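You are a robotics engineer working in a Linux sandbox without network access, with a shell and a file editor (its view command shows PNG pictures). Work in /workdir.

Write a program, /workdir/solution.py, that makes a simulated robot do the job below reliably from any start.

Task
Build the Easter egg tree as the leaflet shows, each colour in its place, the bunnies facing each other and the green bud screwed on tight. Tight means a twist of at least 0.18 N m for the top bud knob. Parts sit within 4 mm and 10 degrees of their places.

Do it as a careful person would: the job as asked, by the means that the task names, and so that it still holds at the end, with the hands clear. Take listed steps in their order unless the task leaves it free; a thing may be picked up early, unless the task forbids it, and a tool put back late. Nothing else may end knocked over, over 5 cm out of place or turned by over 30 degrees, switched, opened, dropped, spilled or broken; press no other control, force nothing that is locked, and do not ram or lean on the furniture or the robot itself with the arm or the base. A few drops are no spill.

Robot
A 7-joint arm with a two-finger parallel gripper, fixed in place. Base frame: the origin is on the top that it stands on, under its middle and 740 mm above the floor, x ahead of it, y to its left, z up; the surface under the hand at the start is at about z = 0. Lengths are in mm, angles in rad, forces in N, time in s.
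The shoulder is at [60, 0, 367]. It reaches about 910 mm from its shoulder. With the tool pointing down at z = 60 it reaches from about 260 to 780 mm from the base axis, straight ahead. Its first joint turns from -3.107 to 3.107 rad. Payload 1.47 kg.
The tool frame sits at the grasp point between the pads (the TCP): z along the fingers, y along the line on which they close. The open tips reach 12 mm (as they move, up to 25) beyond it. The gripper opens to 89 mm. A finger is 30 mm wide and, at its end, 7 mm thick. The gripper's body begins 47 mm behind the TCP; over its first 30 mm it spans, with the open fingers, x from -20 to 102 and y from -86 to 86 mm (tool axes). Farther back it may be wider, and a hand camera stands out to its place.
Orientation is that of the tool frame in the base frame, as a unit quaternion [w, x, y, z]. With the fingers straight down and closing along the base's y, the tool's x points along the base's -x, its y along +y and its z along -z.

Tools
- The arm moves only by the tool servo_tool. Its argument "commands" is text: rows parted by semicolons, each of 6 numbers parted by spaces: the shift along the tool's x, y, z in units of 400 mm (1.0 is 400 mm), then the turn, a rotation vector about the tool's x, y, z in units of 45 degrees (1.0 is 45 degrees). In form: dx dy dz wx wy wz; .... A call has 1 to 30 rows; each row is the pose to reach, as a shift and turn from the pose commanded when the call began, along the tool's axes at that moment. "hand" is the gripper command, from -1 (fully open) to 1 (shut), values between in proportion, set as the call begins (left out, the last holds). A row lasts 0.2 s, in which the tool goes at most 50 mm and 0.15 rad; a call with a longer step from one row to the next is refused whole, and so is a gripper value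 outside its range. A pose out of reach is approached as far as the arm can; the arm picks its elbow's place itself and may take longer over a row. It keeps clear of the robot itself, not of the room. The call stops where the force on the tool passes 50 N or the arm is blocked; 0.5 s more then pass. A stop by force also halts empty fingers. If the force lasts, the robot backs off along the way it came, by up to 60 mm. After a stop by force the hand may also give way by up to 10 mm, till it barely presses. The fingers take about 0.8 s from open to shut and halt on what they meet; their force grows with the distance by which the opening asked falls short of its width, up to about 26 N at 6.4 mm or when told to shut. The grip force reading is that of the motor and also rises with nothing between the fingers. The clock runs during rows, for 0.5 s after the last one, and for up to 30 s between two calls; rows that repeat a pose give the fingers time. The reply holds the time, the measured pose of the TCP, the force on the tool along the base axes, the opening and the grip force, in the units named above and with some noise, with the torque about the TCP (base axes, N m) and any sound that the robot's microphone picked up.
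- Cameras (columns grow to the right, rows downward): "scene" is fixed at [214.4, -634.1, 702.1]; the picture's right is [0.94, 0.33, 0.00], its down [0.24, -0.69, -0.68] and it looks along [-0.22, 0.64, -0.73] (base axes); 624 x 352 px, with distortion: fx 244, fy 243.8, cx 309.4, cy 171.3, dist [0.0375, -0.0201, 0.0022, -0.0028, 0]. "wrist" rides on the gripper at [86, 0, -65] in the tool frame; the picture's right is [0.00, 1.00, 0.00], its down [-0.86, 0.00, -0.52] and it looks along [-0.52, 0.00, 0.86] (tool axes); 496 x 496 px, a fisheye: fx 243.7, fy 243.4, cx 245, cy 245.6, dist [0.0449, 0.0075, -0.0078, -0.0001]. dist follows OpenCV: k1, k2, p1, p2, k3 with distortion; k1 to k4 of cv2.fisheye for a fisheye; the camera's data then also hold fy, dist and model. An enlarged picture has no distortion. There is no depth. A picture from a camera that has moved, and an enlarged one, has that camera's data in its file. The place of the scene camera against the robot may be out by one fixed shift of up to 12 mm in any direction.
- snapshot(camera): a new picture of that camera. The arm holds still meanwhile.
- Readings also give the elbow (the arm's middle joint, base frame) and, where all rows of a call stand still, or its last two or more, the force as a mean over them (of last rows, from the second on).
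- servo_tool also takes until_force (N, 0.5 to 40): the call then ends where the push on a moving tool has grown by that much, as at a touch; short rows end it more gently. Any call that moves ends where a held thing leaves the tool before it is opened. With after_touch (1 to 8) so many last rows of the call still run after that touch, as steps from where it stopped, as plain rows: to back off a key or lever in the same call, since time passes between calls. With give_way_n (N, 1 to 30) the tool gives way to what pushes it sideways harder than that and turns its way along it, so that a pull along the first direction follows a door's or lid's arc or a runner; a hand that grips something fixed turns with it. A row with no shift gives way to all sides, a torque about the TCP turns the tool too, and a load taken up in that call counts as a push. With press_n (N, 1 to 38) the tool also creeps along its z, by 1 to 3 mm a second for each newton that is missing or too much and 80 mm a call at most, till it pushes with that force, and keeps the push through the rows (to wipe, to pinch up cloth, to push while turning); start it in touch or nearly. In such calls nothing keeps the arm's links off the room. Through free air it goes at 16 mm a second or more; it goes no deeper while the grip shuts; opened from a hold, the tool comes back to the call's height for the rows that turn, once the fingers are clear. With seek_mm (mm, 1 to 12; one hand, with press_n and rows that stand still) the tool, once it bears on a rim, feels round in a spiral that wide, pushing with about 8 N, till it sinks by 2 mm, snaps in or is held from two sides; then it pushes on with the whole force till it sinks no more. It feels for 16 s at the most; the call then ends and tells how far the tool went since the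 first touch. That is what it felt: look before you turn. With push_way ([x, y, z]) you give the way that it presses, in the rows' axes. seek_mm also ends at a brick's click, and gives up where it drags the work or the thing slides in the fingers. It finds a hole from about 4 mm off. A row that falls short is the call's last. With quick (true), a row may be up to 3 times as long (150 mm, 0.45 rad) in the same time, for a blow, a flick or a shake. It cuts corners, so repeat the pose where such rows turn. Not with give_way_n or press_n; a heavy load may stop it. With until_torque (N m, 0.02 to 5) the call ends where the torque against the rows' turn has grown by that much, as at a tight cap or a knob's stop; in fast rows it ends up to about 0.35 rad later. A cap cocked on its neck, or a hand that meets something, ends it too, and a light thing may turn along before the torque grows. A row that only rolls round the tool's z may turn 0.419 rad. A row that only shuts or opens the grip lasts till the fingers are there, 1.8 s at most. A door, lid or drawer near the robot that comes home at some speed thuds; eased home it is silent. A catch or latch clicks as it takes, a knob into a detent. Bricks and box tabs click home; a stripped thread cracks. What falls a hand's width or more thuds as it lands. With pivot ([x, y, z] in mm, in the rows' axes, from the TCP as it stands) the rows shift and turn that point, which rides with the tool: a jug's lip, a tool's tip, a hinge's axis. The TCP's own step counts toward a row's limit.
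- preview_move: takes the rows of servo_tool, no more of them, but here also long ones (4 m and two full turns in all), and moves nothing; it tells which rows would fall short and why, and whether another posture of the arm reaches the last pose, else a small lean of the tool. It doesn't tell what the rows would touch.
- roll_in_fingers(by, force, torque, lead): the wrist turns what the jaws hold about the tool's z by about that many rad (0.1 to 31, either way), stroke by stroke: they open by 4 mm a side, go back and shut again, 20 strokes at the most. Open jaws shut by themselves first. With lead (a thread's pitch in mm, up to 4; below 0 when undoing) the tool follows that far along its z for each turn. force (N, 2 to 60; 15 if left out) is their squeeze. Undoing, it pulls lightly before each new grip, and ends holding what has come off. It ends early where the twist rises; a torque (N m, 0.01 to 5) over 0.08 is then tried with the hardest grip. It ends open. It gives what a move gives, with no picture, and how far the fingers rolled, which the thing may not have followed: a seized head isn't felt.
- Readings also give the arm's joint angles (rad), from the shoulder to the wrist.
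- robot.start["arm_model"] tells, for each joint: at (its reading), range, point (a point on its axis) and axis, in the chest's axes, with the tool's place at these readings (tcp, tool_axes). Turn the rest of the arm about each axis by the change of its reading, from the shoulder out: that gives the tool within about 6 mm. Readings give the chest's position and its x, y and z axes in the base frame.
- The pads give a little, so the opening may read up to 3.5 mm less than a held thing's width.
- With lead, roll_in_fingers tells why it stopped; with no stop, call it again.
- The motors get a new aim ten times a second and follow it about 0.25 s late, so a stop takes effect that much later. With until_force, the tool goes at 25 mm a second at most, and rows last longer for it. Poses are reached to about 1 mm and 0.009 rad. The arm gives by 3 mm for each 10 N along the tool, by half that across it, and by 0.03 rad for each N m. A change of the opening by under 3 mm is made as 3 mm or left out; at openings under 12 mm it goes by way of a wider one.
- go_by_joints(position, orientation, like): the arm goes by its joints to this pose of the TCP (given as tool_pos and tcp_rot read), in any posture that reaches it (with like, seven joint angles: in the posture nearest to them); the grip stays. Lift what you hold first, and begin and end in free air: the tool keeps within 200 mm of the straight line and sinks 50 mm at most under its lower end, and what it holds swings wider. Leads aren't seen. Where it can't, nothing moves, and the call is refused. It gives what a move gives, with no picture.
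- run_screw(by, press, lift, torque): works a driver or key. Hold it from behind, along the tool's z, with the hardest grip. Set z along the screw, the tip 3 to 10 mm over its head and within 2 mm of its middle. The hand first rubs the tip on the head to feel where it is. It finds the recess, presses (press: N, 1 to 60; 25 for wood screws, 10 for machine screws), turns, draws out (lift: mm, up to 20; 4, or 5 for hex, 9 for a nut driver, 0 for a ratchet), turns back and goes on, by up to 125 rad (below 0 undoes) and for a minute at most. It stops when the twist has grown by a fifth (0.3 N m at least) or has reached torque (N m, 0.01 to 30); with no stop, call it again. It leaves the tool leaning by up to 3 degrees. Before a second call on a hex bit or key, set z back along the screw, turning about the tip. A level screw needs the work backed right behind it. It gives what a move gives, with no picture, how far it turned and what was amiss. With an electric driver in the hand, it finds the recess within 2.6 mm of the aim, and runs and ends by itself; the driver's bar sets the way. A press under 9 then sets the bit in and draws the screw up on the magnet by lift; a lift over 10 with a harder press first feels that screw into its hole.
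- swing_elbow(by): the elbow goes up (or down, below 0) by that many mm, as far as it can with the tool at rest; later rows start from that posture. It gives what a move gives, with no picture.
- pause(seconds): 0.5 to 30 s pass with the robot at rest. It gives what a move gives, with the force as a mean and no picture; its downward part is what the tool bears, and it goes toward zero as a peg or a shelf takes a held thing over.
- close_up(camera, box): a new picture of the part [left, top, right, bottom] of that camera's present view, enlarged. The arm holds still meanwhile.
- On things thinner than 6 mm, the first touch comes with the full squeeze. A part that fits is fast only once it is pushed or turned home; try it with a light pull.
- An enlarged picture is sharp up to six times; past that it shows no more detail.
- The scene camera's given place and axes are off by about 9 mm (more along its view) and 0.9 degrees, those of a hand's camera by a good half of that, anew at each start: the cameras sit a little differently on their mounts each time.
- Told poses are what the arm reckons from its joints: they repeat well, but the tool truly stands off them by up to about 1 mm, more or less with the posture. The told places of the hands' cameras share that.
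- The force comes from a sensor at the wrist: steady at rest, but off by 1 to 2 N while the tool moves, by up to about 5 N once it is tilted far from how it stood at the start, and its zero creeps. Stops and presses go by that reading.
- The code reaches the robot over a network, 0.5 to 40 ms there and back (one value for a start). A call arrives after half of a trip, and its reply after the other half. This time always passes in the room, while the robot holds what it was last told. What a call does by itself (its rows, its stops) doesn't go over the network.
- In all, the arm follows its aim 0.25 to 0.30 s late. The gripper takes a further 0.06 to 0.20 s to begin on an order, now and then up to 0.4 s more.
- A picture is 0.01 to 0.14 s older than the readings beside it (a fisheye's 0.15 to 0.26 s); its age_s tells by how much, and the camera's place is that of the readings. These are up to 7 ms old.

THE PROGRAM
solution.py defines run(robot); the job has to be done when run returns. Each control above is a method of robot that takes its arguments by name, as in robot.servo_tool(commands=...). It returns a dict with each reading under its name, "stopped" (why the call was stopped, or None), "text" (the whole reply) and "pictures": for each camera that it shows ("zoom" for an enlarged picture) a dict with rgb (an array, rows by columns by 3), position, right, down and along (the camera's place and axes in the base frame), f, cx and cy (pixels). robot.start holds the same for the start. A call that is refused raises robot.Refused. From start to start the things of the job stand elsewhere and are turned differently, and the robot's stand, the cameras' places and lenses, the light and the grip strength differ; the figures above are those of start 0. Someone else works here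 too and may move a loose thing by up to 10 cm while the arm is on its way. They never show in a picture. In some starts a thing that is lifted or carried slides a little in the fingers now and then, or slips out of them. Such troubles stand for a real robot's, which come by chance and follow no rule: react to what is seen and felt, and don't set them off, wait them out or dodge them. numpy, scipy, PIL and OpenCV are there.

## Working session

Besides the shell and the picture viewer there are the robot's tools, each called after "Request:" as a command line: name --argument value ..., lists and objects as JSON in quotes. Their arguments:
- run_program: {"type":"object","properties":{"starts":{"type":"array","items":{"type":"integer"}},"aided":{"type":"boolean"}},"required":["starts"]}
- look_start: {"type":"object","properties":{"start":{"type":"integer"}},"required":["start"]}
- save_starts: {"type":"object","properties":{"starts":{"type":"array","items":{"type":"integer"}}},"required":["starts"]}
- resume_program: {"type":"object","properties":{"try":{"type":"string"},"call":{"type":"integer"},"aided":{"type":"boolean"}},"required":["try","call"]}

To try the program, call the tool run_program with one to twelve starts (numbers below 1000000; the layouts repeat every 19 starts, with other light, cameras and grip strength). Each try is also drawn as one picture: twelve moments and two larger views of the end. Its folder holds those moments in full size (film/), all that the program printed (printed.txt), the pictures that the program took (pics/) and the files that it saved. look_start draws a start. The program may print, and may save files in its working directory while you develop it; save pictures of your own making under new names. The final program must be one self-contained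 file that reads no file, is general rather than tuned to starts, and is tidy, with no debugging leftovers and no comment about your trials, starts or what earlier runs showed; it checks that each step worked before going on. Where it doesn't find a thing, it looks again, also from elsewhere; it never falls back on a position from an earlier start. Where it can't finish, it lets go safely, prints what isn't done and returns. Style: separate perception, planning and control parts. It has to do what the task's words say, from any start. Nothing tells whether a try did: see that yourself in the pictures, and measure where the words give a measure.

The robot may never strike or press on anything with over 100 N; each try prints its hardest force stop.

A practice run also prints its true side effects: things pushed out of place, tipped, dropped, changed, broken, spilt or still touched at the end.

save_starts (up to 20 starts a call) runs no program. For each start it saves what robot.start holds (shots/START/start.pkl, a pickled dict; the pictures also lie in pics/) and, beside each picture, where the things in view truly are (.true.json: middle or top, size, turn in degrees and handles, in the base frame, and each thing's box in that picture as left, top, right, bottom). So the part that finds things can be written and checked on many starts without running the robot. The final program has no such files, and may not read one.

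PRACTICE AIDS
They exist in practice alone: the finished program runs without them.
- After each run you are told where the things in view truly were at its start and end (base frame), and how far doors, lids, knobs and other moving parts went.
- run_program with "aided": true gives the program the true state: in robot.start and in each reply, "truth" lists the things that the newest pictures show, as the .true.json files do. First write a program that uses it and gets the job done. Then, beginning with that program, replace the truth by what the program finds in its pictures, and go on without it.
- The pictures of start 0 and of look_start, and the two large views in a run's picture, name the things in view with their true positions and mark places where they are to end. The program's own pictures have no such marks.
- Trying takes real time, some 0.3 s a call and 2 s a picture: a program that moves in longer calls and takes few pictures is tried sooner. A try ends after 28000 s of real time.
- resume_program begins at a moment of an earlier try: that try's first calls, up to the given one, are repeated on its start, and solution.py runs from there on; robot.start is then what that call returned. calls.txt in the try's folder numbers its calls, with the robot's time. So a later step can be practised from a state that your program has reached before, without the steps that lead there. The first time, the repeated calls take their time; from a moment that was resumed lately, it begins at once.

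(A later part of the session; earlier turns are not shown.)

```bash
cd /workdir; cat src/f_job*
```

```text
# ======================================================================================
# The job
# ======================================================================================

SURVEY_RINGS = ((350, 400, 90, 31), (420, 330, -90, 31), (380, 330, 0, 10), (350, 380, 120, 50))  # radius, height, spin, tilt
STAND_TOUR = ((0, 31, 45), (80, 58, 30), (90, 5, 15), (0, 0, 15), (-90, 5, 15), (-80, 58, 15))  # spin, tilt and gap
BUD_OPENING, SURE_TORQUE = 45.0, 1.2 * TIGHT_TORQUE
PECKS = [*circle(0.9, n=6), *circle(1.8, n=10), (3, 0), (-3, 0), (4.2, 0), (-4.2, 0)]  # along and across the pads


def require(condition, complaint, trouble=Trouble):
    if not condition:
        raise trouble(complaint)


class Job:
    """Looks, takes each part, seats it and checks it, in the order of the leaflet."""

    SETBACKS_IN_A_ROW, SETBACKS_IN_ALL = 8, 30

    def __init__(self, robot):
        self.arm, self.scene, self.steps = Arm(robot), Scene(), leaflet_steps()
        self.setbacks, self.chance = 0, np.random.default_rng(0)
        self.doubtful, self.failed_picks, self.reserved = [], [], None
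        self.in_transit = self.bud_grasp = self.bud_twist = None

    def space(self, without=None):
        return Space(self.scene.things(without), self.scene.table, self.reserved)

    def missing(self):
        return [step for step in self.steps if step not in self.scene.built]

    # ---- Looking round --------------------------------------------------------------------------

    def survey(self, radius, height, spin, tilt):
        """Views of the whole workplace, from a ring high above it."""
        arm, views = self.arm, []
        azimuth, reach, _, *attitude = arm.polar
        if not self.scene.stand:
            arm.try_sweep([np.r_[azimuth, reach, height, attitude], np.r_[azimuth, radius, height, attitude]])
        if not arm.held and arm.squeeze > 3:
            arm.set_gap(arm.gap + 12)
        stops = [(-105, -90)] * (spin > 0) + [(azimuth, spin) for azimuth in np.linspace(-116, 100, 10)]
        for azimuth, spin in stops[::-1 if azimuth > 0 else 1]:
            place = np.array([azimuth, radius, height, spin, tilt, 0])
            if arm.try_travel(self.space(), from_polar(place)) if self.scene.stand else arm.try_sweep([place]):
                if not arm.held and not views:
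                    arm.set_gap(WIDEST_GAP)
                views += [arm.wide_view(), arm.enlarged_view((160, 215), 90), arm.enlarged_view((330, 215), 90)]
        require(views, "there is no place to look from")
        return views

    def tour(self, points):
        """Goes round the stand; at each stop, gives a wide view and one of these points of the stand's frame."""
        arm, frame = self.arm, self.scene.stand.pose
        for spin, tilt, gap in STAND_TOUR:
            if arm.try_travel(self.space(), viewpoint(apply(frame, (0, 0, 70)), 340, spin, tilt)):
                arm.set_gap(gap)
                yield [arm.wide_view(), arm.view_of(apply(frame, points))]

    def calibrate(self):
        arm, stand_views, finger_views = self.arm, [], []
        for views in self.tour(STAND.points):
            stand_views += views
            if arm.polar[4] > 20:
                tips = [(x, side * (arm.gap / 2 + 7), 8) for x in (-15, 15) for side in (-1, 1)]
                finger_views.append(arm.view_of(apply(arm.tool, tips)))
        require(len(stand_views) >= 6 and self.scene.calibrate(stand_views, finger_views), "the camera could not be calibrated")
        arm.camera.calibrated = True

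    def look_closer(self, centre, radius):
        """Views of a patch of the table from nearby, on several sides."""
        for spin, tilt in ((0, 25), (85, 5), (-85, 5)):
            if self.arm.try_travel(self.space(), viewpoint(centre, 220 + radius, spin, tilt)):
                yield self.arm.view_of(np.c_[circle(radius + 15, n=8), np.zeros(8)] + centre)

    def look_round(self):
        """Finds the stand, what is built on it and the parts that are still needed."""
        arm, scene, held = self.arm, self.scene, self.arm.held
        views = self.survey(*SURVEY_RINGS[0])
        if self.setbacks > 1 and scene.stand:
            views += self.survey(*SURVEY_RINGS[1 + self.setbacks % 3])
        wood = wood_colour([view for view in views if not view.wide])
        if wood is not None and not arm.camera.calibrated:
            arm.camera.wood = wood
        require(scene.find_fixtures(views), "the stand or the leaflet is not to be seen")
        if not arm.camera.calibrated:
            self.calibrate()
        self.doubtful = scene.doubts(views)
        if self.in_transit and not held and scene.fell_home(self.in_transit, views):
            self.doubtful.append(self.in_transit)
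        self.in_transit = None
        kinds = [step.kind for step in self.missing() + self.doubtful]
        if held:
            kinds.remove(held.kind)
        closer = [view for site in scene.find_loose(views, kinds) for view in self.look_closer(*site)]
        if closer:
            scene.find_loose(views + closer, kinds)
        for step in self.doubtful:
            at_large = [part.kind for part in scene.loose + [held] * bool(held)].count(step.kind)
            if at_large > [other.kind for other in self.missing()].count(step.kind):
                del scene.built[step]

    def close_views(self, kind, frame):
        """Views of a part that is near the hand; of a branch, the middle is enlarged."""
        if kind in BRANCHES:
            return [self.arm.wide_view(), self.arm.view_of(apply(frame, kind.points.clip(-22, 22)))]
        return [self.arm.view_of(apply(frame, kind.points))]

    # ---- Taking and carrying --------------------------------------------------------------------

    def choose(self, options):
        """The cheapest of the transfers that the arm can really reach, or None; after setbacks, others get a turn."""

        def failures(option):
            return sum(alike(option.start @ option.grasp, pick) for pick in self.failed_picks)

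        options = [(option.cost + 4 * count + self.chance.uniform(0, 2 * self.setbacks), option)
                   for option in options if (count := failures(option)) < 2]
        if options:
            self.arm.unwind(self.space())
        for _, option in cheapest(options, 25):
            ends = [(option.way_out, option.start @ option.grasp), (UP, option.goal @ option.grasp)]
            if all(self.arm.can_follow([to_polar(pose(way * 100) @ tool), to_polar(tool)]) for way, tool in ends):
                return option
        return None

    def take(self, transfer):
        """Looks closely at the part, grips it and lifts it."""
        arm, scene, part, hold = self.arm, self.scene, transfer.part, transfer.hold
        name, part.pose = part.kind.name, transfer.start
        arm.set_gap(transfer.opening)
        grasp = part.pose @ transfer.grasp
        self.failed_picks.append(grasp)
        arm.travel(self.space(), pose(transfer.way_out * HOVER) @ grasp, then=[grasp])
        views = [arm.wide_view(), arm.view_of(apply(part.pose, part.kind.points))]
        require(scene.locate(part, views, 6).support() > 0.5, f"the {name} is not where it was")
        require(self.setbacks or not scene.intruded(views[0], part.centre), f"something new lies near the {name}")
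        grasp = part.pose @ transfer.grasp
        require(self.space(part).clearance(grasp, arm.gap) > 0.5, f"there is no room round the {name}")
        with arm.way_back():
            arm.settle_at(pose(transfer.way_out * HOVER * 0.8) @ grasp)
            arm.line_to(grasp, 5, until_force=4)
            views += self.close_views(part.kind, part.pose)
            require(scene.locate(part, views, 1).support(views[-1:]) > 0.5, f"the {name} has moved")
            in_hand = inv(arm.tool) @ part.pose
            arm.set_gap(hold.width - hold.slack - 8)
            require(-5 - hold.slack < arm.gap - hold.width < 2, f"the {name} is not between the fingers")
        self.failed_picks.pop()
        scene.loose.remove(part)
        arm.held = Thing(part.kind, shift(0, -apply(in_hand, hold.point)[1], 0) @ in_hand, True)
        arm.grip_gap, arm.release_gap = arm.gap, arm.gap + hold.overhang + 10
        arm.line_to(pose(transfer.way_out * HOVER * 0.6) @ arm.tool, 5)
        self.check_grip(play=0.25)

    def check_grip(self, views=None, play=0.02):
        """Finds how the part sits in the hand."""
        arm, held = self.arm, self.arm.held
        views = views or self.close_views(held.kind, arm.tool @ held.pose)
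        require(self.scene.track_held(held, views, play) > 0.4, f"the {held.kind.name} has shifted in the hand", Misheld)

    def carry(self, goal, rise):
        """Brings the held part to a place that is rise above goal."""
        tool = goal @ inv(self.arm.held.pose)
        self.arm.travel(self.space(), shift(0, 0, rise) @ tool, then=[tool])

    def let_go(self, distance):
        """Opens the hand a little and lifts it clear; if one finger lies under the part, it draws back instead."""
        arm = self.arm
        arm.set_gap(arm.release_gap if arm.held else arm.gap)
        arm.held, way = None, -arm.tool[:3, 2] if abs(arm.tool[2, 1]) > 0.3 else UP
        arm.line_to(pose(way * distance) @ arm.tool, 8)

    def put_down(self, goal):
        """Sets the held part down on the table."""
        arm, held = self.arm, self.arm.held
        self.carry(goal, 40)
        with contextlib.suppress(Trouble):
            self.check_grip()
        require(self.setbacks > 2 or not self.scene.intruded(arm.wide_view(), goal[:3, 3]), "the spot is not free")
        with arm.way_back():
            arm.line_to(shift(0, 0, 20) @ goal @ inv(held.pose), 6, until_force=4)
            require(arm.feel(-UP, [2.0] * 7 + [1.0] * 20, 2.5), "the table was not felt")
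        self.scene.loose.append(Thing(held.kind, settled(held.kind, goal)))
        self.let_go(50)

    def free_hand(self):
        """Puts down what is in the hand, if anything, on a roomy spot."""
        arm, held = self.arm, self.arm.held
        if held:
            goals = resting_places(self.space(), held, arm.tool[:3, 3], arm.gap, arm.release_gap)
            require(goals, f"there is no room for the {held.kind.name}")
            self.put_down(goals[max(self.setbacks - 1, 0) % len(goals)])

    # ---- Making way -----------------------------------------------------------------------------

    def set_aside(self, part, places):
        """Moves a part to the first of the places (lists of poses on the table) that it can; returns whether it did."""
        for goals in places:
            transfer = self.choose(transfers(self.space(part), part, goals, 40, TABLE_TILTS))
            if transfer:
                self.take(transfer)
                self.put_down(transfer.goal)
                return True
        return False

    def stand_aside(self, part):
        """Stands a part on a roomy spot; failing that, lays it where it is easy to stand up. Returns whether it did."""
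        space = self.space(part)
        spots = space.free_spots(part.kind, part.centre)
        return (self.set_aside(part, (waiting_poses(space, part.kind, spot, lean) for lean in leans(part) for spot in spots))
                or not part.upright and self.set_aside(part, (lying_poses(space, part, spot) for spot in spots)))

    def fish_out(self, part):
        """Gets a part out of a tight corner by whatever grip there is room for; returns whether it did."""
        transfer = part.kind not in BRANCHES and self.choose(rough_transfers(self.space(part), part))
        if transfer:
            self.take(transfer)
            self.free_hand()
        return bool(transfer)

    def clear_out(self, balls, parts):
        """Moves those of the parts that are among these balls away; returns whether it moved any."""
        self.reserved = balls
        try:
            return sum(self.stand_aside(part) for part in in_the_way(parts, balls)) > 0
        finally:
            self.reserved = None

    def clear_way(self, ways, parts):
        """Moves parts away from one of the ways (cost, the tool's pose, its opening); returns whether it moved any."""
        rooms = [(cost, np.r_[arm_balls(tool, gap), moved_balls(shift(0, 0, 40) @ tool, HOUSING_BALLS)])
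                 for cost, tool, gap in cheapest(ways, 30)]
        rooms = [(cost + 4 * count, balls) for cost, balls in rooms if (count := len(in_the_way(parts, balls)))]
        return any(self.clear_out(balls, parts) for _, balls in cheapest(rooms, 6))

    def make_way(self, step, parts):
        """Clears the way to a seat, puts one of the parts where it is easier to take, or clears the way to one."""
        scene, seat = self.scene, self.scene.seat(step)
        bare = Space(scene.fixtures(), scene.table)
        if not seatings(self.space(), step, seat):
            return self.clear_way(seatings(bare, step, seat), scene.loose)
        return (any(self.set_aside(part, relay_places(self.space(part), part, step, seat)) if part.upright
                    else self.stand_aside(part) for part in parts)
                or any(self.clear_way(pickings(bare, part), [other for other in scene.loose if other is not part])
                       for part in parts)
                or any(self.fish_out(part) for part in parts) or self.place_stand(trapped=parts))

    def place_stand(self, trapped=()):
        """Where the stand is awkward to work at, lifts it by its post to a better place nearby; returns whether it did."""
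        arm, scene = self.arm, self.scene
        move = stand_move(scene, self.steps, trapped, max(7 - 3 * self.setbacks, 0))
        if not move:
            return False
        goal, grasp = move
        self.clear_out(stand_sweep(scene.stand.pose, goal, FINGER_ROOM), scene.loose)
        require(not in_the_way(scene.loose, stand_sweep(scene.stand.pose, goal)), "something is in the stand's way")
        arm.set_gap(30)
        arm.travel(self.space(), shift(0, 0, HOVER) @ scene.stand.pose @ grasp, then=[scene.stand.pose @ grasp])
        self.check_stand()
        try:
            arm.line_to(scene.stand.pose @ grasp, 5, until_force=4)
            arm.set_gap(0)
            require(abs(arm.gap - POST_WIDTH) < 3, "the post is not between the fingers")
            arm.line_to(shift(0, 0, 9) @ arm.tool, 2)
            arm.line_to(shift(0, 0, 9) @ goal @ grasp, 4, until_force=8)
            arm.line_to(goal @ grasp, 2)
        finally:
            arm.set_gap(30)
            frame = arm.tool @ inv(grasp)
            scene.move_stand(shift(*frame[:2, 3], scene.stand.pose[2, 3]) @ turn("z", heading(frame[:2, 0])))
            self.let_go(HOVER)
        self.check_stand()
        return True

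    def check_stand(self):
        """Finds the stand anew from above its post."""
        post = apply(self.scene.stand.pose, [(*POST, STAND_TOP), (*POST, STUD_TOP)])
        views = [self.arm.wide_view(), self.arm.view_of(post)]
        require(self.scene.track_stand(views, 4) > 0.5, "the stand is not where it should be")

    # ---- Seating --------------------------------------------------------------------------------

    def line_up(self, step, symmetry):
        """Looks closely at the held part and its place, and brings the one just over the other."""
        arm, scene, held, views = self.arm, self.scene, self.arm.held, []

        def over(height, aside=0):
            return scene.seat(step) @ shift(0, 0, step.depth + height) @ symmetry @ inv(held.pose) @ shift(0, aside, 0)

        # A branch hides the post from the camera, so the post is looked at from both sides.
        for station in ((15, 45), (15, -45)) if held.kind in BRANCHES else ((30, 0), (9, 0)):
            if not station[1] or self.space().clearance(over(*station), arm.gap, arm.load) > 5:
                arm.line_to(over(*station), 8)
                mouth = apply(scene.seat(step), [(x, y, step.depth + z) for x, y in circle(18, n=6) for z in (-25, 0)])
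                part = apply(arm.tool @ held.pose, held.kind.points.clip(-22, [22, 22, 80]))
                views += [arm.wide_view(), arm.view_of(np.r_[mouth, part])]
                self.check_grip(views[-2:])
                require(scene.track_stand(views, 2) > 0.4, "the stand is not where it was")
                require(not step.support or scene.track_branch(step.support, views) > 0.4, "the branch is not where it was")
                require(min(self.space().clearance(over(height), arm.gap) for height in np.arange(-step.depth, 10, 10)) > 0,
                        f"the {held.kind.name} sits too badly in the hand", Misheld)
        arm.line_to(over(9), 8)
        arm.settle_at(over(3))

    def insert(self, step):
        """Lowers the held part home by feel; where it meets a rim, it tries again a little to each side."""
        arm, seat = self.arm, self.scene.seat(step)
        up, aligned, pecks = seat[:3, 2], arm.tool, iter(PECKS)
        # A branch rocks on the post, so an egg is home only once its end is no higher than level.
        home = min(seat[2, 3], (self.scene.stand.pose @ step.seat)[2, 3]) + THREAD_LENGTH * (step.kind is BUD)
        last_rim = seat[2, 3] + step.depth if not step.on_post or step.kind is BUD else POST_TOP

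        def level():
            return (arm.tool @ arm.held.pose)[2, 3]

        force = 3
        while force < 12:
            levels = [level()]
            while levels[-1] > home - 3:
                levels.append(levels[-1] - (4 if home + 9 < levels[-1] < last_rim - 6 else 1.2))
            arm.feel(-up, -np.diff(levels), force)
            if force == 7 and level() > home + 3:
                with contextlib.suppress(Trouble):
                    self.check_grip(play=0.5)
            if level() < home + (1.8 if force < 7 else 3):
                return
            if level() < last_rim - 3.5 or force < 5:
                force += 2
            else:
                peck = next(pecks, None)
                require(peck is not None, f"the {step.kind.name} found no way in", Misheld)
                lifted, aside = pose(up * 2.5) @ arm.tool, apply(turn("z", heading(aligned[:2, 1]) - 90), (*peck, 0))
                arm.follow([lifted, pose(up * (lifted[2, 3] - aligned[2, 3]) + aside) @ aligned])
        raise Misheld(f"the {step.kind.name} is stuck on its way home")

    def tighten(self, step):
        """Screws down the bud, which is between the fingers, and measures how tight it is."""
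        arm, upright = self.arm, self.scene.seat(step) @ self.bud_grasp
        arm.held, miss = None, to_vector(inv(upright) @ arm.tool)
        if norm(miss[:2]) > 1.2 or abs(miss[2]) > 4 or np.degrees(norm(miss[3:5])) > 2:
            arm.set_gap(BUD_OPENING)
            arm.settle_at(upright)
        home = shift(0, 0, -THREAD_LENGTH / 2) @ upright
        for _ in range(5):
            if arm.roll(home, BUD_OPENING, by=20, force=15, torque=TIGHT_TORQUE, lead=THREAD_LEAD):
                break
        twists = []
        while len(twists) < 3 and max(twists, default=0) < 1.6 * TIGHT_TORQUE:
            arm.roll(home, BUD_OPENING, by=1.5, force=60, torque=2 * TIGHT_TORQUE)
            twists.append(arm.twist())
        require(max(twists) > SURE_TORQUE or self.setbacks > 1, "the bud does not come tight")
        self.bud_twist = max(twists)

    def return_to_bud(self, step):
        """Goes on with a bud that is on the post but is not screwed down yet."""
        arm, scene = self.arm, self.scene
        arm.set_gap(BUD_OPENING)
        tool = scene.seat(step) @ self.bud_grasp
        arm.travel(self.space(), shift(0, 0, HOVER) @ tool, then=[tool])
        self.check_stand()
        with arm.way_back():
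            arm.line_to(scene.seat(step) @ self.bud_grasp, 5, until_force=4)
        self.tighten(step)
        self.let_go(HOVER)

    def seat(self, step, transfer):
        """Lines the held part up with its place, lowers it by feel, lets go of it and looks at it."""
        arm, scene = self.arm, self.scene
        symmetry, self.in_transit = inv(scene.seat(step)) @ transfer.goal, step
        self.carry(transfer.goal, step.depth + 30)
        with arm.way_back():
            self.line_up(step, symmetry)
            with arm.way_back():
                self.insert(step)
        scene.built[step], self.in_transit = Thing(step.kind, scene.seat(step)), None
        if step.kind is BUD:
            self.bud_grasp, self.bud_twist = shift(0, 0, THREAD_LENGTH) @ symmetry @ transfer.grasp, None
            self.tighten(step)
        self.let_go(step.depth + 30 if step.on_post else 45)
        views = [arm.wide_view(), arm.view_of(apply(scene.seat(step), step.kind.points))]
        if step.support:
            scene.track_branch(step.support, views)
        require(scene.sits(step, views) is not False, f"the {step.kind.name} does not sit at its place")

    # ---- The whole ------------------------------------------------------------------------------

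    def build(self, step):
        name = step.kind.name
        for _ in range(5):
            parts, seat = [part for part in self.scene.loose if part.kind is step.kind], self.scene.seat(step)
            require(parts, f"no {name} is to be seen")
            transfer = self.choose([option for part in parts for option in step_transfers(self.space(part), part, step, seat)])
            if transfer:
                self.take(transfer)
                self.seat(step, transfer)
                return
            if not self.make_way(step, parts):
                require(self.failed_picks, f"no {name} can be brought to its place")
                self.failed_picks.clear()
        raise Trouble(f"there is no way to bring the {name} to its place")

    def inspect(self):
        """Looks at the finished tree from all round."""
        corners = [(x, y, z) for x in (-130, 130) for y in (-70, 110) for z in (0, 200)]
        views = [view for views in self.tour(corners) for view in views]
        require(views and self.scene.track_stand(views, 3) > 0.4, "the tree is not where it was")
        self.doubtful = self.scene.doubts(views)
        require(not self.doubtful, "not seen at their places: " + ", ".join(step.kind.name for step in self.doubtful))

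    def work(self):
        self.look_round()
        self.free_hand()
        self.place_stand()
        for part in hemmed_in(self.scene, self.steps):
            self.stand_aside(part)
        for step in self.steps:
            if step not in self.scene.built:
                self.build(step)
                self.setbacks = 0
            if step.kind is BUD and self.bud_twist is None:
                self.return_to_bud(step)
        self.inspect()

    def back_off(self, trouble):
        """Puts down a part that may be about to fall, and gets the hand out from among the things."""
        with contextlib.suppress(Trouble):
            if isinstance(trouble, Misheld):
                self.free_hand()
        with contextlib.suppress(Trouble):
            if self.scene.stand:
                self.arm.rise(self.space())

    def finish(self):
        """Leaves the hand empty and high above the table, and tells what is not done."""
        with contextlib.suppress(Trouble):
            self.free_hand()
            if self.scene.stand:
                self.arm.unwind(self.space())
        undone = [step.kind.name for step in self.steps if step in self.missing() + self.doubtful]
        if self.bud_twist is None or self.bud_twist <= SURE_TORQUE:
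            undone.append("tightening the bud")
        print("Not done: " + ", ".join(undone) if undone else "The tree is built and the bud is tight.")

    def run(self):
        for _ in range(self.SETBACKS_IN_ALL):
            try:
                self.work()
                break
            except Trouble as trouble:
                print(f"Setback: {trouble}.")
                self.setbacks += 1
                self.back_off(trouble)
                if self.setbacks == self.SETBACKS_IN_A_ROW:
                    break
        self.finish()


def run(robot):
    Job(robot).run()
```

```bash
cd /workdir; cat src/e_control*
```

```text
# ======================================================================================
# Control
# ======================================================================================


class Trouble(Exception):
    """A move or a check went otherwise than planned."""


class Misheld(Trouble):
    """The part in the hand cannot be seated as it is held."""


class Cramped(Trouble):
    """The arm could not follow a move in the posture that it was in."""


class Arm:
    """Moves the hand and takes its pictures. tool is the hand's pose, in the frame that the pictures are told in."""

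    ROWS_A_CALL = 20

    def __init__(self, robot):
        self.robot, self.camera = robot, Camera()
        self.offset = np.zeros(3)
        self.held, self.grip_gap, self.release_gap = None, 0.0, 0.0
        self.read(robot.start)
        self.lens = self.wide_view().picture

    def read(self, reply):
        w, x, y, z = reply["tcp_rot"]
        self.told = np.array(reply["tool_pos"], float)
        self.tool = pose(self.told + self.offset, Rotation.from_quat([x, y, z, w]).as_matrix())
        self.joints = np.array(reply["joint angles"], float)
        self.gap, self.squeeze, self.torque = reply["finger_gap"], reply["grip_force"], np.array(reply["ft_torque"])
        return reply

    @property
    def polar(self):
        polar, winding = to_polar(self.tool), np.degrees(self.joints[6] + self.joints[4] * np.cos(self.joints[5]))
        polar[3] = wrap(polar[3] + winding) - winding
        return polar

    @property
    def load(self):
        return moved_balls(self.held.pose, part_balls(self.held.kind)) if self.held else None

    # ---- Pictures -------------------------------------------------------------------------------

    def note_view(self, picture):
        view = View(self.camera, picture, self.gap, self.held)
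        self.tool, self.offset = view.tool, view.tool[:3, 3] - self.told
        return view

    def wide_view(self):
        return self.note_view(self.robot.snapshot(camera="wrist")["pictures"]["wrist"])

    def enlarged_view(self, centre, half):
        size = np.array(self.lens["rgb"].shape[1::-1])
        centre = np.clip(centre, half + 1, size - half - 1)
        box = [int(value) for value in np.r_[centre - half, centre + half]]
        return self.note_view(self.robot.close_up(camera="wrist", box=box)["pictures"]["zoom"])

    def view_of(self, points, margin=6):
        """An enlarged view that takes in these points of the base frame."""
        local = apply(inv(self.tool @ self.camera.mount), points)
        pixels = project(self.lens, np.vstack([local + sign * margin * axis for sign in (-1, 1) for axis in np.eye(3)[:2]]))
        return self.enlarged_view((pixels.min(0) + pixels.max(0)) / 2, np.clip(np.ptp(pixels, axis=0).max() / 2, 42, 120))

    # ---- Moves ----------------------------------------------------------------------------------

    @staticmethod
    def rows(moves):
        vectors = np.array([to_vector(move) for move in moves])
        for last, this in itertools.pairwise(vectors[:, 3:]):
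            if norm(this - last) > np.pi:  # past half a turn, the turn goes on the same way
                this -= 2 * np.pi * unit(this)
        return ";".join(" ".join(f"{value:.6f}" for value in row) for row in vectors / np.repeat([400, np.pi / 4], 3))

    def command(self, name, **arguments):
        """Calls one of the robot's moving controls; returns why it was stopped, if it was."""
        try:
            reply = self.read(getattr(self.robot, name)(**arguments))
        except self.robot.Refused as refusal:
            raise Trouble(f"a move was refused: {refusal}") from refusal
        if self.held and (self.gap < self.grip_gap - 5 or "left the tool" in (reply["stopped"] or "")):
            lost, self.held = self.held, None
            raise Trouble(f"the {lost.kind.name} has slipped out of the hand")
        return reply["stopped"]

    def servo(self, moves, **options):
        """Runs moves that are given in the tool's frame."""
        return self.command("servo_tool", commands=self.rows(moves), **options)

    def follow(self, tools, **options):
        """Goes through poses in free air and comes to rest at the last."""
        for first in range(0, len(tools), self.ROWS_A_CALL):
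            part = tools[first:first + self.ROWS_A_CALL]
            stopped = self.servo([inv(self.tool) @ tool for tool in part + part[-1:] * 2], **options)
            if stopped:
                raise (Cramped if "robot's body" in stopped else Trouble)(f"a move was stopped: {stopped}")
            if norm(self.tool[:3, 3] - part[-1][:3, 3]) > 6:
                raise Cramped("a move fell short")

    def line_to(self, tool, step=12.0, **options):
        change = to_vector(inv(self.tool) @ tool)
        count = int(max(norm(change[:3]) / step, norm(change[3:]) / 0.06)) + 1
        self.follow([self.tool @ from_vector(change * (i + 1) / count) for i in range(count)], **options)

    def settle_at(self, tool):
        """Goes the short way to a pose. The arm ignores tiny steps, so each correction is a small hop."""
        self.line_to(tool, 6)
        for _ in range(3):
            miss = to_vector(inv(tool) @ self.tool)
            if norm(self.tool[:2, 3] - tool[:2, 3]) > 0.25 or np.degrees(norm(miss[3:])) > 0.3:
                self.follow([shift(0, 0, 2.5) @ tool, tool])

    def raise_elbow(self):
        """The elbow drifts as the arm moves; this brings it back to where the planner expects it."""
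        plain = likely_posture(self.tool)
        drop = 0 if plain is None else skeleton(plain)[1][2] - skeleton(self.joints)[1][2]
        if drop > 20:
            self.command("swing_elbow", by=float(min(drop, 400)))

    def can_follow(self, places, then=()):
        """Whether the arm can go through these polar places and then through those poses."""
        tools = [tool for a, b in itertools.pairwise([self.polar, *places]) for tool in polar_line(a, b, 160, 40)]
        try:
            reply = self.robot.preview_move(commands=self.rows([inv(self.tool) @ tool for tool in [*tools, *then]]))
        except self.robot.Refused:
            return False
        return "would fall short" not in reply

    def sweep(self, places, space=None, then=()):
        """Goes through polar places; returns whether it got there, in a posture from which the poses of then are safe."""
        legs = [polar_line(a, b, 32, 7) for a, b in itertools.pairwise([self.polar, *places])]
        tools = [tool for leg in legs for tool in leg + leg[-1:]]
        while tools:
            part = tools[:self.ROWS_A_CALL]
            count = space.free_run(self.joints, part) if space else len(part)
            if count < len(part):  # stop early, so that the elbow can be put right first
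                count -= count // 3
            if not count:
                return False
            try:
                self.follow(tools[:count])
            except Cramped:
                return False
            self.raise_elbow()
            del tools[:count]
        ahead = [tool for last in then for tool in polar_line(self.polar, to_polar(last), 15, 7)]
        return not space or space.free_run(self.joints, ahead) == len(ahead)

    def try_sweep(self, places):
        """Goes through polar places, without regard to the room, if they are in reach; returns whether it did."""
        return self.can_follow(places) and self.sweep(places)

    def take_route(self, space, goal, then=()):
        """Goes to a polar place on a free route; returns whether it got there."""
        options = itertools.islice(routes(space, self.polar, goal, self.gap, self.load), 6)
        places = next((places for places in options if self.can_follow(places, then)), None)
        return places is not None and self.sweep(places, space, then)

    def rise(self, space):
        """Goes straight up as far as it can: that way is free even if things round the hand have been moved."""
        polar, places = self.polar, []
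        floor = min(space.clearance(self.tool, self.gap, self.load) - 1, 8)
        for height in np.arange(polar[2] + 15, 300, 15):
            place = np.r_[polar[:2], height, polar[3:]]
            joints = likely_posture(from_polar(place))
            if joints is None or space.clearance(from_polar(place), self.gap, self.load, joints) < floor:
                break
            places.append(place)
        highest = next((place for place in places[::-3] if self.can_follow([place])), None)
        if highest is not None:
            self.sweep([highest], space)

    def unwind(self, space):
        """Rises into free air and, if the arm has wound itself up, takes it by its joints to a plain posture."""
        if not any(self.take_route(space, hub) for hub in hubs(self.polar)) and self.tool[2, 3] < 280:
            return
        for attempt in range(4):
            if abs(self.joints[[2, 4]]).max() < 1.3:
                return
            with contextlib.suppress(Trouble):
                for chain in unwinding_ways(space, self.joints, self.gap, self.load)[attempt:attempt + 1]:
                    for joints in chain:
                        tool = tool_at(joints)
                        x, y, z, w = Rotation.from_matrix(tool[:3, :3]).as_quat()
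                        self.command("go_by_joints", position=tool[:3, 3].tolist(), orientation=[w, x, y, z],
                                     like=joints.tolist())

    def try_travel(self, space, tool, then=()):
        """Goes to a pose on a free route, if need be unwinding the wrist on the way; returns whether it did."""
        if abs(self.joints[4]) < 2.3 and self.take_route(space, to_polar(tool), then):
            return True
        for _ in range(2):
            self.unwind(space)
            before = self.joints
            if self.take_route(space, to_polar(tool), then):
                return True
            if self.joints is before:
                break
        return False

    def travel(self, space, tool, then=()):
        if not self.try_travel(space, tool, then):
            raise Trouble("there is no free route")

    def feel(self, way, steps, force, **options):
        """Goes along a way of the base frame in these steps till something resists; returns whether it did."""
        along = self.tool[:3, :3].T @ way
        for first in range(0, len(steps), 28):
            distances = np.cumsum(steps[first:first + 28])
            if self.servo([pose(along * distance) for distance in distances], until_force=force, **options):
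                return True
        return False

    def roll(self, home, opening, **options):
        """Turns what is between the fingers, then winds the open hand back to home; returns whether the twist rose."""
        stopped = self.command("roll_in_fingers", **options)
        self.set_gap(opening)
        if not self.sweep([to_polar(home)]):
            raise Trouble("the hand cannot turn back")
        self.settle_at(home)
        return "twist" in (stopped or "")

    def twist(self):
        """Grips hard, turns on a little about the tool's axis and opens again; returns the torque that held against it."""

        def torques(move, count):
            for _ in range(count):
                self.servo(move)
                yield self.torque @ self.tool[:3, 2]

        gap, at_rest = self.gap, np.mean(list(torques([UPRIGHT] * 2, 3)))
        self.set_gap(0)
        strongest = sorted(torques([turn("z", 1.5)], 8))[:3]
        self.set_gap(gap)
        return at_rest - np.mean(strongest)

    @contextlib.contextmanager
    def way_back(self):
        """If what follows goes wrong, the hand comes straight back to where it is now."""
        tool, gap = self.tool, self.gap
        try:
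            yield
        except Trouble:
            if not self.held:
                self.set_gap(max(gap, self.gap))
            self.line_to(tool, 5)
            raise

    def set_gap(self, gap):
        self.servo([UPRIGHT] * 3, hand=float(np.clip(1 - 2 * gap / WIDEST_GAP, -1, 1)))
```

```bash
cd /workdir; sed -n 1,380p src/d_planning*
```

```text
# ======================================================================================
# Planning
# ======================================================================================

# ---- The arm ------------------------------------------------------------------------------------

UP = np.array([0.0, 0.0, 1.0])
DOWN = pose(rotation=np.diag([1.0, -1.0, -1.0]))
SHOULDER = np.array([60.0, 0.0, 367.0])
UPPER_ARM, FOREARM, WRIST_TO_TOOL = np.array([[52.5, 0, 293], [-77.5, 0, 342.5], [-76, 0, 247]])
JOINT_LIMITS = np.array([[-3.05, -2.02, -3.05, -0.05, -3.05, -1.65, -3.05], [3.05, 2.05, 3.05, 3.15, 3.05, 3.1, 3.05]])


def from_polar(polar):
    """The tool's pose for (azimuth, radius, height, spin, tilt, roll) about the arm's first axis.

    With no spin the camera is on the far side of the hand; with a tilt above 0 it is raised.
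    """
    azimuth, radius, height, spin, tilt, roll = polar
    return (pose(FIRST_AXIS) @ turn("z", azimuth) @ shift(radius, 0, height)
            @ turn("z", spin) @ DOWN @ turn("y", tilt) @ turn("x", roll))


def to_polar(tool):
    offset = tool[:3, 3] - FIRST_AXIS
    azimuth = heading(offset)
    spin, tilt, roll = Rotation.from_matrix((DOWN @ turn("z", -azimuth) @ tool)[:3, :3]).as_euler("ZYX", degrees=True)
    return np.array([azimuth, norm(offset[:2]), offset[2], -spin, tilt, roll])


def polar_line(start, end, step, angle_step):
    """Poses evenly spaced from one polar place to another, without the first."""
    probe = [from_polar(polar) for polar in np.linspace(start, end, 7)]
    moves = np.array([to_vector(inv(a) @ b) for a, b in zip(probe, probe[1:])])
    count = 6 * max(norm(moves[:, :3], axis=1).max() / step, np.degrees(norm(moves[:, 3:], axis=1).max()) / angle_step)
    return [from_polar(polar) for polar in np.linspace(start, end, int(count) + 2)[1:]]


def joint_turns(axis, angles):
    return Rotation.from_rotvec(np.multiply.outer(angles, np.eye(3)[axis])).as_matrix()


def postures(tool):
    """Joint angles (rad) that put the tool there with the arm off the pole, for a range of angles of the last joint."""
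    last = np.linspace(-3, 3, 61)
    wrist = tool[:3, :3] @ np.diag([-1.0, -1.0, 1.0]) @ joint_turns(2, -last)
    reach = tool[:3, 3] - wrist @ WRIST_TO_TOOL - SHOULDER
    line, upper, fore = unit(reach), norm(UPPER_ARM), norm(FOREARM)
    bend = ((reach * reach).sum(1) - upper**2 - fore**2) / (2 * upper * fore)
    elbow = np.arccos(bend.clip(-1, 1)) + np.arctan2(*UPPER_ARM[::2]) - np.arctan2(*FOREARM[::2])
    span = UPPER_ARM + joint_turns(1, elbow) @ FOREARM
    lean = np.arctan2(span[:, 0], span[:, 2])
    along = (line * wrist[:, :, 1]).sum(1)
    across = wrist[:, :, 1] - along[:, None] * line
    swivel = -along / np.tan(elbow - lean) / (norm(across, axis=1) + 1e-9)
    found = []
    for side in (1, -1):
        out = (swivel[:, None] * unit(across)
               + side * np.sqrt((1 - swivel**2).clip(0))[:, None] * np.cross(line, unit(across)))
        arm = np.stack([out, np.cross(line, out), line], -1) @ joint_turns(1, -lean)
        rest = (arm @ joint_turns(1, elbow)).transpose(0, 2, 1) @ wrist
        spine = np.r_[np.linspace(0 * reach, arm @ UPPER_ARM, 4), np.linspace(arm @ UPPER_ARM, reach, 6)] + SHOULDER
        off_pole = norm(spine[..., :2] - POLE, axis=-1).min(0) > 115
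        for sign in (1, -1):
            joints = np.c_[np.arctan2(sign * arm[:, 1, 2], sign * arm[:, 0, 2]), sign * np.arccos(arm[:, 2, 2].clip(-1, 1)),
                           np.arctan2(sign * arm[:, 2, 1], -sign * arm[:, 2, 0]), elbow,
                           np.arctan2(-rest[:, 0, 1], rest[:, 1, 1]), np.arctan2(-rest[:, 2, 0], rest[:, 2, 2]), last]
            found.append(joints[(abs(bend) < 1) & (abs(swivel) < 1) & off_pole])
    joints = np.vstack(found)
    return joints[((joints > JOINT_LIMITS[0]) & (joints < JOINT_LIMITS[1])).all(1)]


def swivel(joints):
    """How far the elbow is swung out of the upright plane, as the joints show it."""
    return np.degrees(np.hypot(joints[..., 2], joints[..., 4] / 2))


def awkwardness(joints):
    """A cost for an elbow that is swung out, stretched or folded up, and for a wrist that is nearly straight."""
    elbow, bend = joints[3], joints[5] * np.cos(joints[4])
    return (swivel(joints) / 28) ** 2 + max(0, 4 * (0.9 - elbow), 30 * (elbow - 3.05)) + 12 * np.clip(0.25 - bend, 0, 0.3)


def likely_posture(tool):
    """The posture with the elbow most nearly up, or None if the tool's pose is out of reach."""
    joints = postures(tool)
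    joints = joints[abs(wrap(np.degrees(joints[:, 0]) - heading(tool[:3, 3] - FIRST_AXIS))) < 110]
    return joints[swivel(joints).argmin()] if len(joints) else None


def skeleton(joints):
    """The turns of all links, and the places of the elbow and the wrist."""
    turns = list(itertools.accumulate((joint_turns(2 - i % 2, angle) for i, angle in enumerate(joints)), np.matmul))
    elbow = SHOULDER + turns[2] @ UPPER_ARM
    return turns, elbow, elbow + turns[3] @ FOREARM


def tool_at(joints):
    turns, _, wrist = skeleton(joints)
    return pose(wrist + turns[5] @ WRIST_TO_TOOL, turns[6] * [-1, -1, 1])


def tracked(joints, tools):
    """The postures in which the arm follows these poses: it moves its joints as little as it can."""
    for aim in tools:
        for _ in range(3):
            (turns, elbow, wrist), tool = skeleton(joints), tool_at(joints)
            axes = np.array([frame[:, 2 - i % 2] for i, frame in enumerate(turns)])
            pivots = np.array([SHOULDER, SHOULDER, SHOULDER, elbow, wrist, wrist, tool[:3, 3]])
            rates = np.c_[np.cross(axes, tool[:3, 3] - pivots) / 300, axes]
            miss = np.r_[(aim - tool)[:3, 3] / 300, to_vector(aim @ inv(tool))[3:]]
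            step = rates @ np.linalg.solve(rates.T @ rates + 1e-4 * np.eye(6), miss)
            joints = (joints + step / max(1, abs(step).max() / 0.15)).clip(*JOINT_LIMITS)
        yield joints


def link_balls(joints):
    """Balls (x, y, z, radius) along the forearm and the wrist."""
    turns, elbow, wrist = skeleton(joints)
    flange = wrist + turns[5] @ (WRIST_TO_TOOL * [1, 0, 0])
    balls = np.r_[np.linspace([*elbow, 85], [*wrist, 65], 7), np.linspace([*wrist, 65], [*flange, 55], 3)]
    if abs(joints[5]) < 0.35:  # a nearly straight wrist may swing round to any side of the tool
        balls = np.r_[balls, moved_balls(pose(flange, turns[5]), np.c_[circle(76, n=8), np.full((8, 2), [0, 60])])]
    return balls


# ---- Keeping clear ------------------------------------------------------------------------------


def box_balls(low, high, spacing, radius=0.0):
    """Balls spread over the faces of a box."""
    axes = [np.linspace(a, b, int(np.ceil(abs(b - a) / spacing)) + 1) for a, b in zip(low, high)]
    points = np.stack(np.meshgrid(*axes), -1).reshape(-1, 3)
    points = points[(np.isclose(points, low) | np.isclose(points, high)).any(1)]
    return np.c_[points, np.full(len(points), radius)]


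HOUSING_BALLS = np.vstack([
    box_balls((-19, -50, -49), (25, 50, -77), 13, 2), box_balls((-34, -48, -81), (34, 48, -145), 17, 4),
    box_balls((-52, -30, -84), (-36, 30, -114), 15, 3), np.linspace((90, 0, -78, 24), (38, 0, -125, 16), 5),
    np.linspace((0, 0, -165, 46), (0, 0, -250, 46), 4)])
SIGHT_LINE = np.linspace((*CAMERA_MOUNT[:3, 3], 0), (26, 0, -8, 0), 12)


@functools.cache
def finger_balls(gap):
    inner, tip = gap / 2, fingertip(gap)
    knuckle = min(inner + 47, 84)
    bends = [(inner + 12, tip - 30), (inner + 22, tip - 38), (knuckle, tip - 62), (knuckle - 5, tip - 90)]
    link = np.vstack([np.linspace(a, b, 4) for a, b in zip(bends, bends[1:])])
    balls = np.vstack([box_balls((-13.5, inner + 2, tip - 2), (13.5, inner + 5, tip - 44), 6, 2),
                       box_balls((-14, inner + 11, tip - 22), (14, inner + 11, tip - 44), 9, 2),
                       [(x, inner + 5 + back / 3, tip - back, 2) for x in (-14, -7, 0, 7, 14) for back in (9, 15)],
                       [(x, y, z, 3) for x in (-16, 0, 16) for y, z in link]])
    return np.r_[balls, balls * [1, -1, 1, 1]]


def part_balls(kind):
    balls = []
    for piece in kind.blocks:
        radius = min(piece.half.min(), 8)
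        local = box_balls(radius - piece.half, piece.half - radius, 12, radius)
        balls.append(np.c_[apply(piece.frame, local[:, :3]), local[:, 3]])
    return np.vstack(balls)


def moved_balls(frame, balls):
    return np.c_[apply(frame, balls[:, :3]), balls[:, 3]]


def arm_balls(tool, gap):
    """The hand and the forearm as they are likely to be with the tool at that pose."""
    return np.r_[moved_balls(tool, np.r_[finger_balls(round(gap)), HOUSING_BALLS]), link_balls(likely_posture(tool))]


class Obstacles:
    """Distances from balls to some things, and to the walls and furniture that stand round the table."""

    FAR, OPEN_RADIUS = 60.0, 420.0

    def __init__(self, things, table=None):
        blocks = [(thing.pose @ piece.frame, piece) for thing in things for piece in thing.kind.blocks]
        self.table = table
        self.centres = np.array([frame[:3, 3] for frame, _ in blocks])
        self.axes = np.array([frame[:3, :3] for frame, _ in blocks])
        self.halves = np.array([piece.half for _, piece in blocks])
        self.corners = np.array([piece.corner for _, piece in blocks])
        self.extents = np.einsum("bij,bj->bi", abs(self.axes), self.halves)

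    def distances(self, balls):
        points, radii = balls[:, :3], balls[:, 3]
        low, high = (points - radii[:, None]).min(0) - self.FAR, (points + radii[:, None]).max(0) + self.FAR
        near = ((self.centres + self.extents > low) & (self.centres - self.extents < high)).all(1)
        nearest = np.full(len(balls), np.inf)
        if near.any():
            corners = self.corners[near, None]
            out = abs((points - self.centres[near, None]) @ self.axes[near]) - self.halves[near, None]
            x, y, z = out[..., 0] + corners, out[..., 1] + corners, out[..., 2]
            side = np.hypot(x.clip(0), y.clip(0)) + np.maximum(x, y).clip(max=0) - corners
            nearest = (np.hypot(side.clip(0), z.clip(0)) + np.maximum(side, z).clip(max=0)).min(0)
        if self.table:
            within = self.OPEN_RADIUS - norm(points[:, :2] - FIRST_AXIS[:2], axis=1)
            nearest = np.minimum(nearest, np.maximum(self.table.headroom(points), within))
        return np.minimum(nearest - radii, self.FAR)


def in_the_way(parts, balls):
    return [part for part in parts if Obstacles([part]).distances(balls).min() < 8]


class Space:
    """The room that the hand and the arm have among the things on the table."""

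    def __init__(self, things, table, reserved=None):
        """Nothing is to be put down among the balls reserved."""
        self.room, self.base = Obstacles(things, table), Obstacles([Thing(ROBOT_BASE, UPRIGHT)])
        self.reserved, self.known_efforts = reserved, {}

    def clearance(self, tool, gap, load=None, joints=None):
        """The least distance of the hand, its load (balls in the tool's frame) and the arm from anything."""
        fingers, housing = moved_balls(tool, finger_balls(round(gap))), moved_balls(tool, HOUSING_BALLS)
        hand = np.r_[fingers, housing]
        gaps = [self.room.distances(hand).min(), self.base.distances(hand).min() - 5,
                (housing[:, 2] - housing[:, 3]).min(), (fingers[:, 2] - fingers[:, 3]).min() + 12]
        if load is not None:
            load = moved_balls(tool, load)
            gaps += [self.room.distances(load).min(), self.base.distances(load).min()]
        return min(gaps + ([] if joints is None else [self.arm_clearance(joints)]))

    def arm_clearance(self, joints):
        links = link_balls(joints)
        return min(self.room.distances(links).min(), (links[:, 2] - links[:, 3]).min())

    def free_run(self, joints, tools):
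        """How many of these poses the arm can follow from its posture before its links stray too near to something."""
        floor = min(self.arm_clearance(joints) - 1, 8)
        for count, (posture, tool) in enumerate(zip(tracked(joints, tools), tools)):
            room = self.arm_clearance(posture)
            if room < floor:
                plain = likely_posture(tool)
                if plain is None or room < min(self.arm_clearance(plain) - 6, 8):
                    return count
        return len(tools)

    def effort(self, tools, gap):
        """A cost for working at these poses, from tightness, awkward reach and a blocked view; None if it can't be."""
        key = (gap, np.round(tools, 3).tobytes())
        if key not in self.known_efforts:
            self.known_efforts[key] = self.reckon_effort(tools, gap)
        return self.known_efforts[key]

    def reckon_effort(self, tools, gap, least=2.0):
        spin = abs(to_polar(tools[0])[3])
        if spin > 166:
            return None
        tightest, strain = Obstacles.FAR, 0.0
        for i, tool in enumerate(tools):
            joints = None
            if i in (0, len(tools) - 1):
                joints = likely_posture(tool) if self.clearance(tool, gap) >= least else None
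                if joints is None or swivel(joints) > 75:
                    return None
                strain = max(strain, awkwardness(joints))
            tightest = min(tightest, self.clearance(tool, gap, joints=joints))
            if tightest < least:
                return None
        sight = self.room.distances(np.vstack([moved_balls(tool, SIGHT_LINE) for tool in tools[-3:]])).min()
        return strain + (spin / 115) ** 4 + max(0, 11 - tightest) ** 2 / 10 + np.clip(14 - sight, 0, 12) / 2

    def free_spots(self, kind, near, count=4):
        """Roomy places on the table, within easy reach, for a part of that kind; a long one may fit only some ways round."""
        spots = np.array([from_polar((azimuth, radius, 0, 0, 0, 0))[:3, 3]
                          for azimuth in range(-110, 111, 5) for radius in range(280, 600, 30)])
        balls = np.c_[spots + [0, 0, 12], np.full(len(spots), kind.radius + 20)]
        room = np.minimum(self.room.distances(balls), self.room.table.margin(spots) - kind.radius - 60)
        if self.reserved is not None:
            apart = norm(balls[:, None, :3] - self.reserved[:, :3], axis=2) - self.reserved[:, 3] - balls[:, 3:]
            room = np.minimum(room, apart.min(1) - kind.radius)
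        chosen = []
        for i in np.argsort(norm(spots - near, axis=1) / 25 + abs(norm(spots - FIRST_AXIS, axis=1) - 400) / 25 - room):
            if room[i] > min(0, 50 - kind.radius) and all(norm(spots[i] - other) > 70 for other in chosen):
                chosen.append(spots[i])
        return chosen[:count]

    def has_room(self, kind, frame):
        """Whether a part can be put down in that pose."""
        balls = moved_balls(frame, part_balls(kind))
        if self.reserved is not None and Obstacles([Thing(kind, frame)]).distances(self.reserved).min() < 20:
            return False
        return self.room.distances(balls).min() > 12 and self.room.table.margin(balls[:, :3]).min() > 50


# ---- Routes -------------------------------------------------------------------------------------


def explore(start, goal, is_clear):
    """A free way between two hemmed-in polar places, or None: random trees grow from both till they meet."""
    chance, scale = np.random.default_rng(0), np.array([5, 1, 1, 1.2, 2.5, 2.5])
    trees = [[[start]], [[goal]]]

    def nearest(tree, place):
        return tree[norm((np.array([path[-1] for path in tree]) - place) * scale, axis=1).argmin()]

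    for attempt in range(3000):
        side = attempt % 2
        aim = trees[side][0][0] + chance.normal(0, [40, 120, 150, 50, 20, 0]) * chance.uniform(0.3, 1.3)
        aim[3] = np.clip(aim[3], -170, 170)
        path = nearest(trees[side], aim)
        path = path + [path[-1] + unit((aim - path[-1]) * scale) / scale * chance.uniform(15, 50)]
        if is_clear(*path[-2:]):
            trees[side].append(path)
            other = nearest(trees[1 - side], path[-1])
            if is_clear(path[-1], other[-1]):
                ahead, places = (path + other[::-1])[::1 - 2 * side], []
                while len(ahead) > 1:
                    ahead = ahead[next((i for i in range(len(ahead) - 1, 1, -1) if is_clear(ahead[0], ahead[i])), 1):]
                    places.append(ahead[0])
                return places
    return None


def routes(space, start, goal, gap, load=None):
    """Collision-free lists of polar places from start to goal, the plain and roomy ones first."""
    ends = [from_polar(start), from_polar(goal)]
    end_room = [min(space.clearance(tool, gap, load, likely_posture(tool)) - 1.5, 5) for tool in ends]
    if likely_posture(ends[1]) is None or end_room[1] < -2:
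        return

    @functools.cache
    def room_along(a, b, plenty):
        for tool in polar_line(np.array(a), np.array(b), 14, 4):
            needed = min([plenty] + [room + plenty / 130 * norm(tool[:2, 3] - end[:2, 3]) for room, end in zip(end_room, ends)])
            joints = likely_posture(tool)
            if joints is None or space.clearance(tool, gap, load, joints) < needed:
                return False
        return True

    def is_clear(a, b, plenty=20):
        return room_along(tuple(a), tuple(b), plenty)

    def raised(polar, height, radii=(0, 1e3)):
        return np.r_[polar[0], np.clip(polar[1], *radii), max(polar[2], height), polar[3:]]

    if is_clear(start, goal):
        yield [goal]
    for height, radii, lift in itertools.product(
            (110, 170, 240, 300, 360, 420), ((240, 650), (330, 450), (340, 350), (430, 450)), (1e3, 40)):
        up, down = ([end, raised(end, min(height, end[2] + lift)), raised(end, height, radii)] for end in (start, goal))
        legs = [(a, b) for a, b in itertools.pairwise(up + down[::-1]) if abs(b - a).max() > 0.01]
        if all(is_clear(*leg) for leg in legs):
            yield [b for _, b in legs]
    for plenty in (18, 12, 7):
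        places = explore(start, goal, functools.partial(is_clear, plenty=plenty))
        if places:
            yield places


def hubs(polar):
    """Polar places high above the table, those near this one first."""
    azimuth, radius, _, spin, tilt, _ = polar
    near = [(azimuth, np.clip(radius, 345, 400), 380, spin, np.clip(tilt, -10, 31), 0),
            (azimuth, 400, 340, np.clip(spin, -120, 120), 0, 0), (azimuth, 450, 330, spin, tilt, 0)]
    inward = [(share * azimuth, reach, 380, spin / 2, tilt / 2, 0) for share in (0.7, 0.4, 0.1) for reach in (400, 330)]
    return np.array(near + inward)


def unwinding_ways(space, joints, gap, load=None):
    """Chains of postures in free air from a wound-up posture to a plain one, the roomiest first.

    Where the straight ways are blocked, they are bent more and more at random.
    """
    azimuth, _, _, spin, _, _ = to_polar(tool_at(joints))
    chance, found = np.random.default_rng(0), []
    for bend in (0, 0.3, 0.5, 0.7, 0.7, 1, 1):
        for share, radius, height, fold in itertools.product((1, 0.6, 0.2), (345, 420), (380, 450), (0, 0.3, -0.3)):
            plain = likely_posture(from_polar((share * azimuth, radius, height, np.clip(spin, -120, 120), 0, 0)))
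            bulge = bend * chance.normal(0, [1, 0.6, 0.6, 0.6, 0.6, 0.6, 0]) + [0, 0, 0, fold, 0, 0, 0]
            chain = (np.linspace(joints, plain, 21) + np.outer(np.sin(np.linspace(0, np.pi, 21)), bulge)).clip(*JOINT_LIMITS)
```

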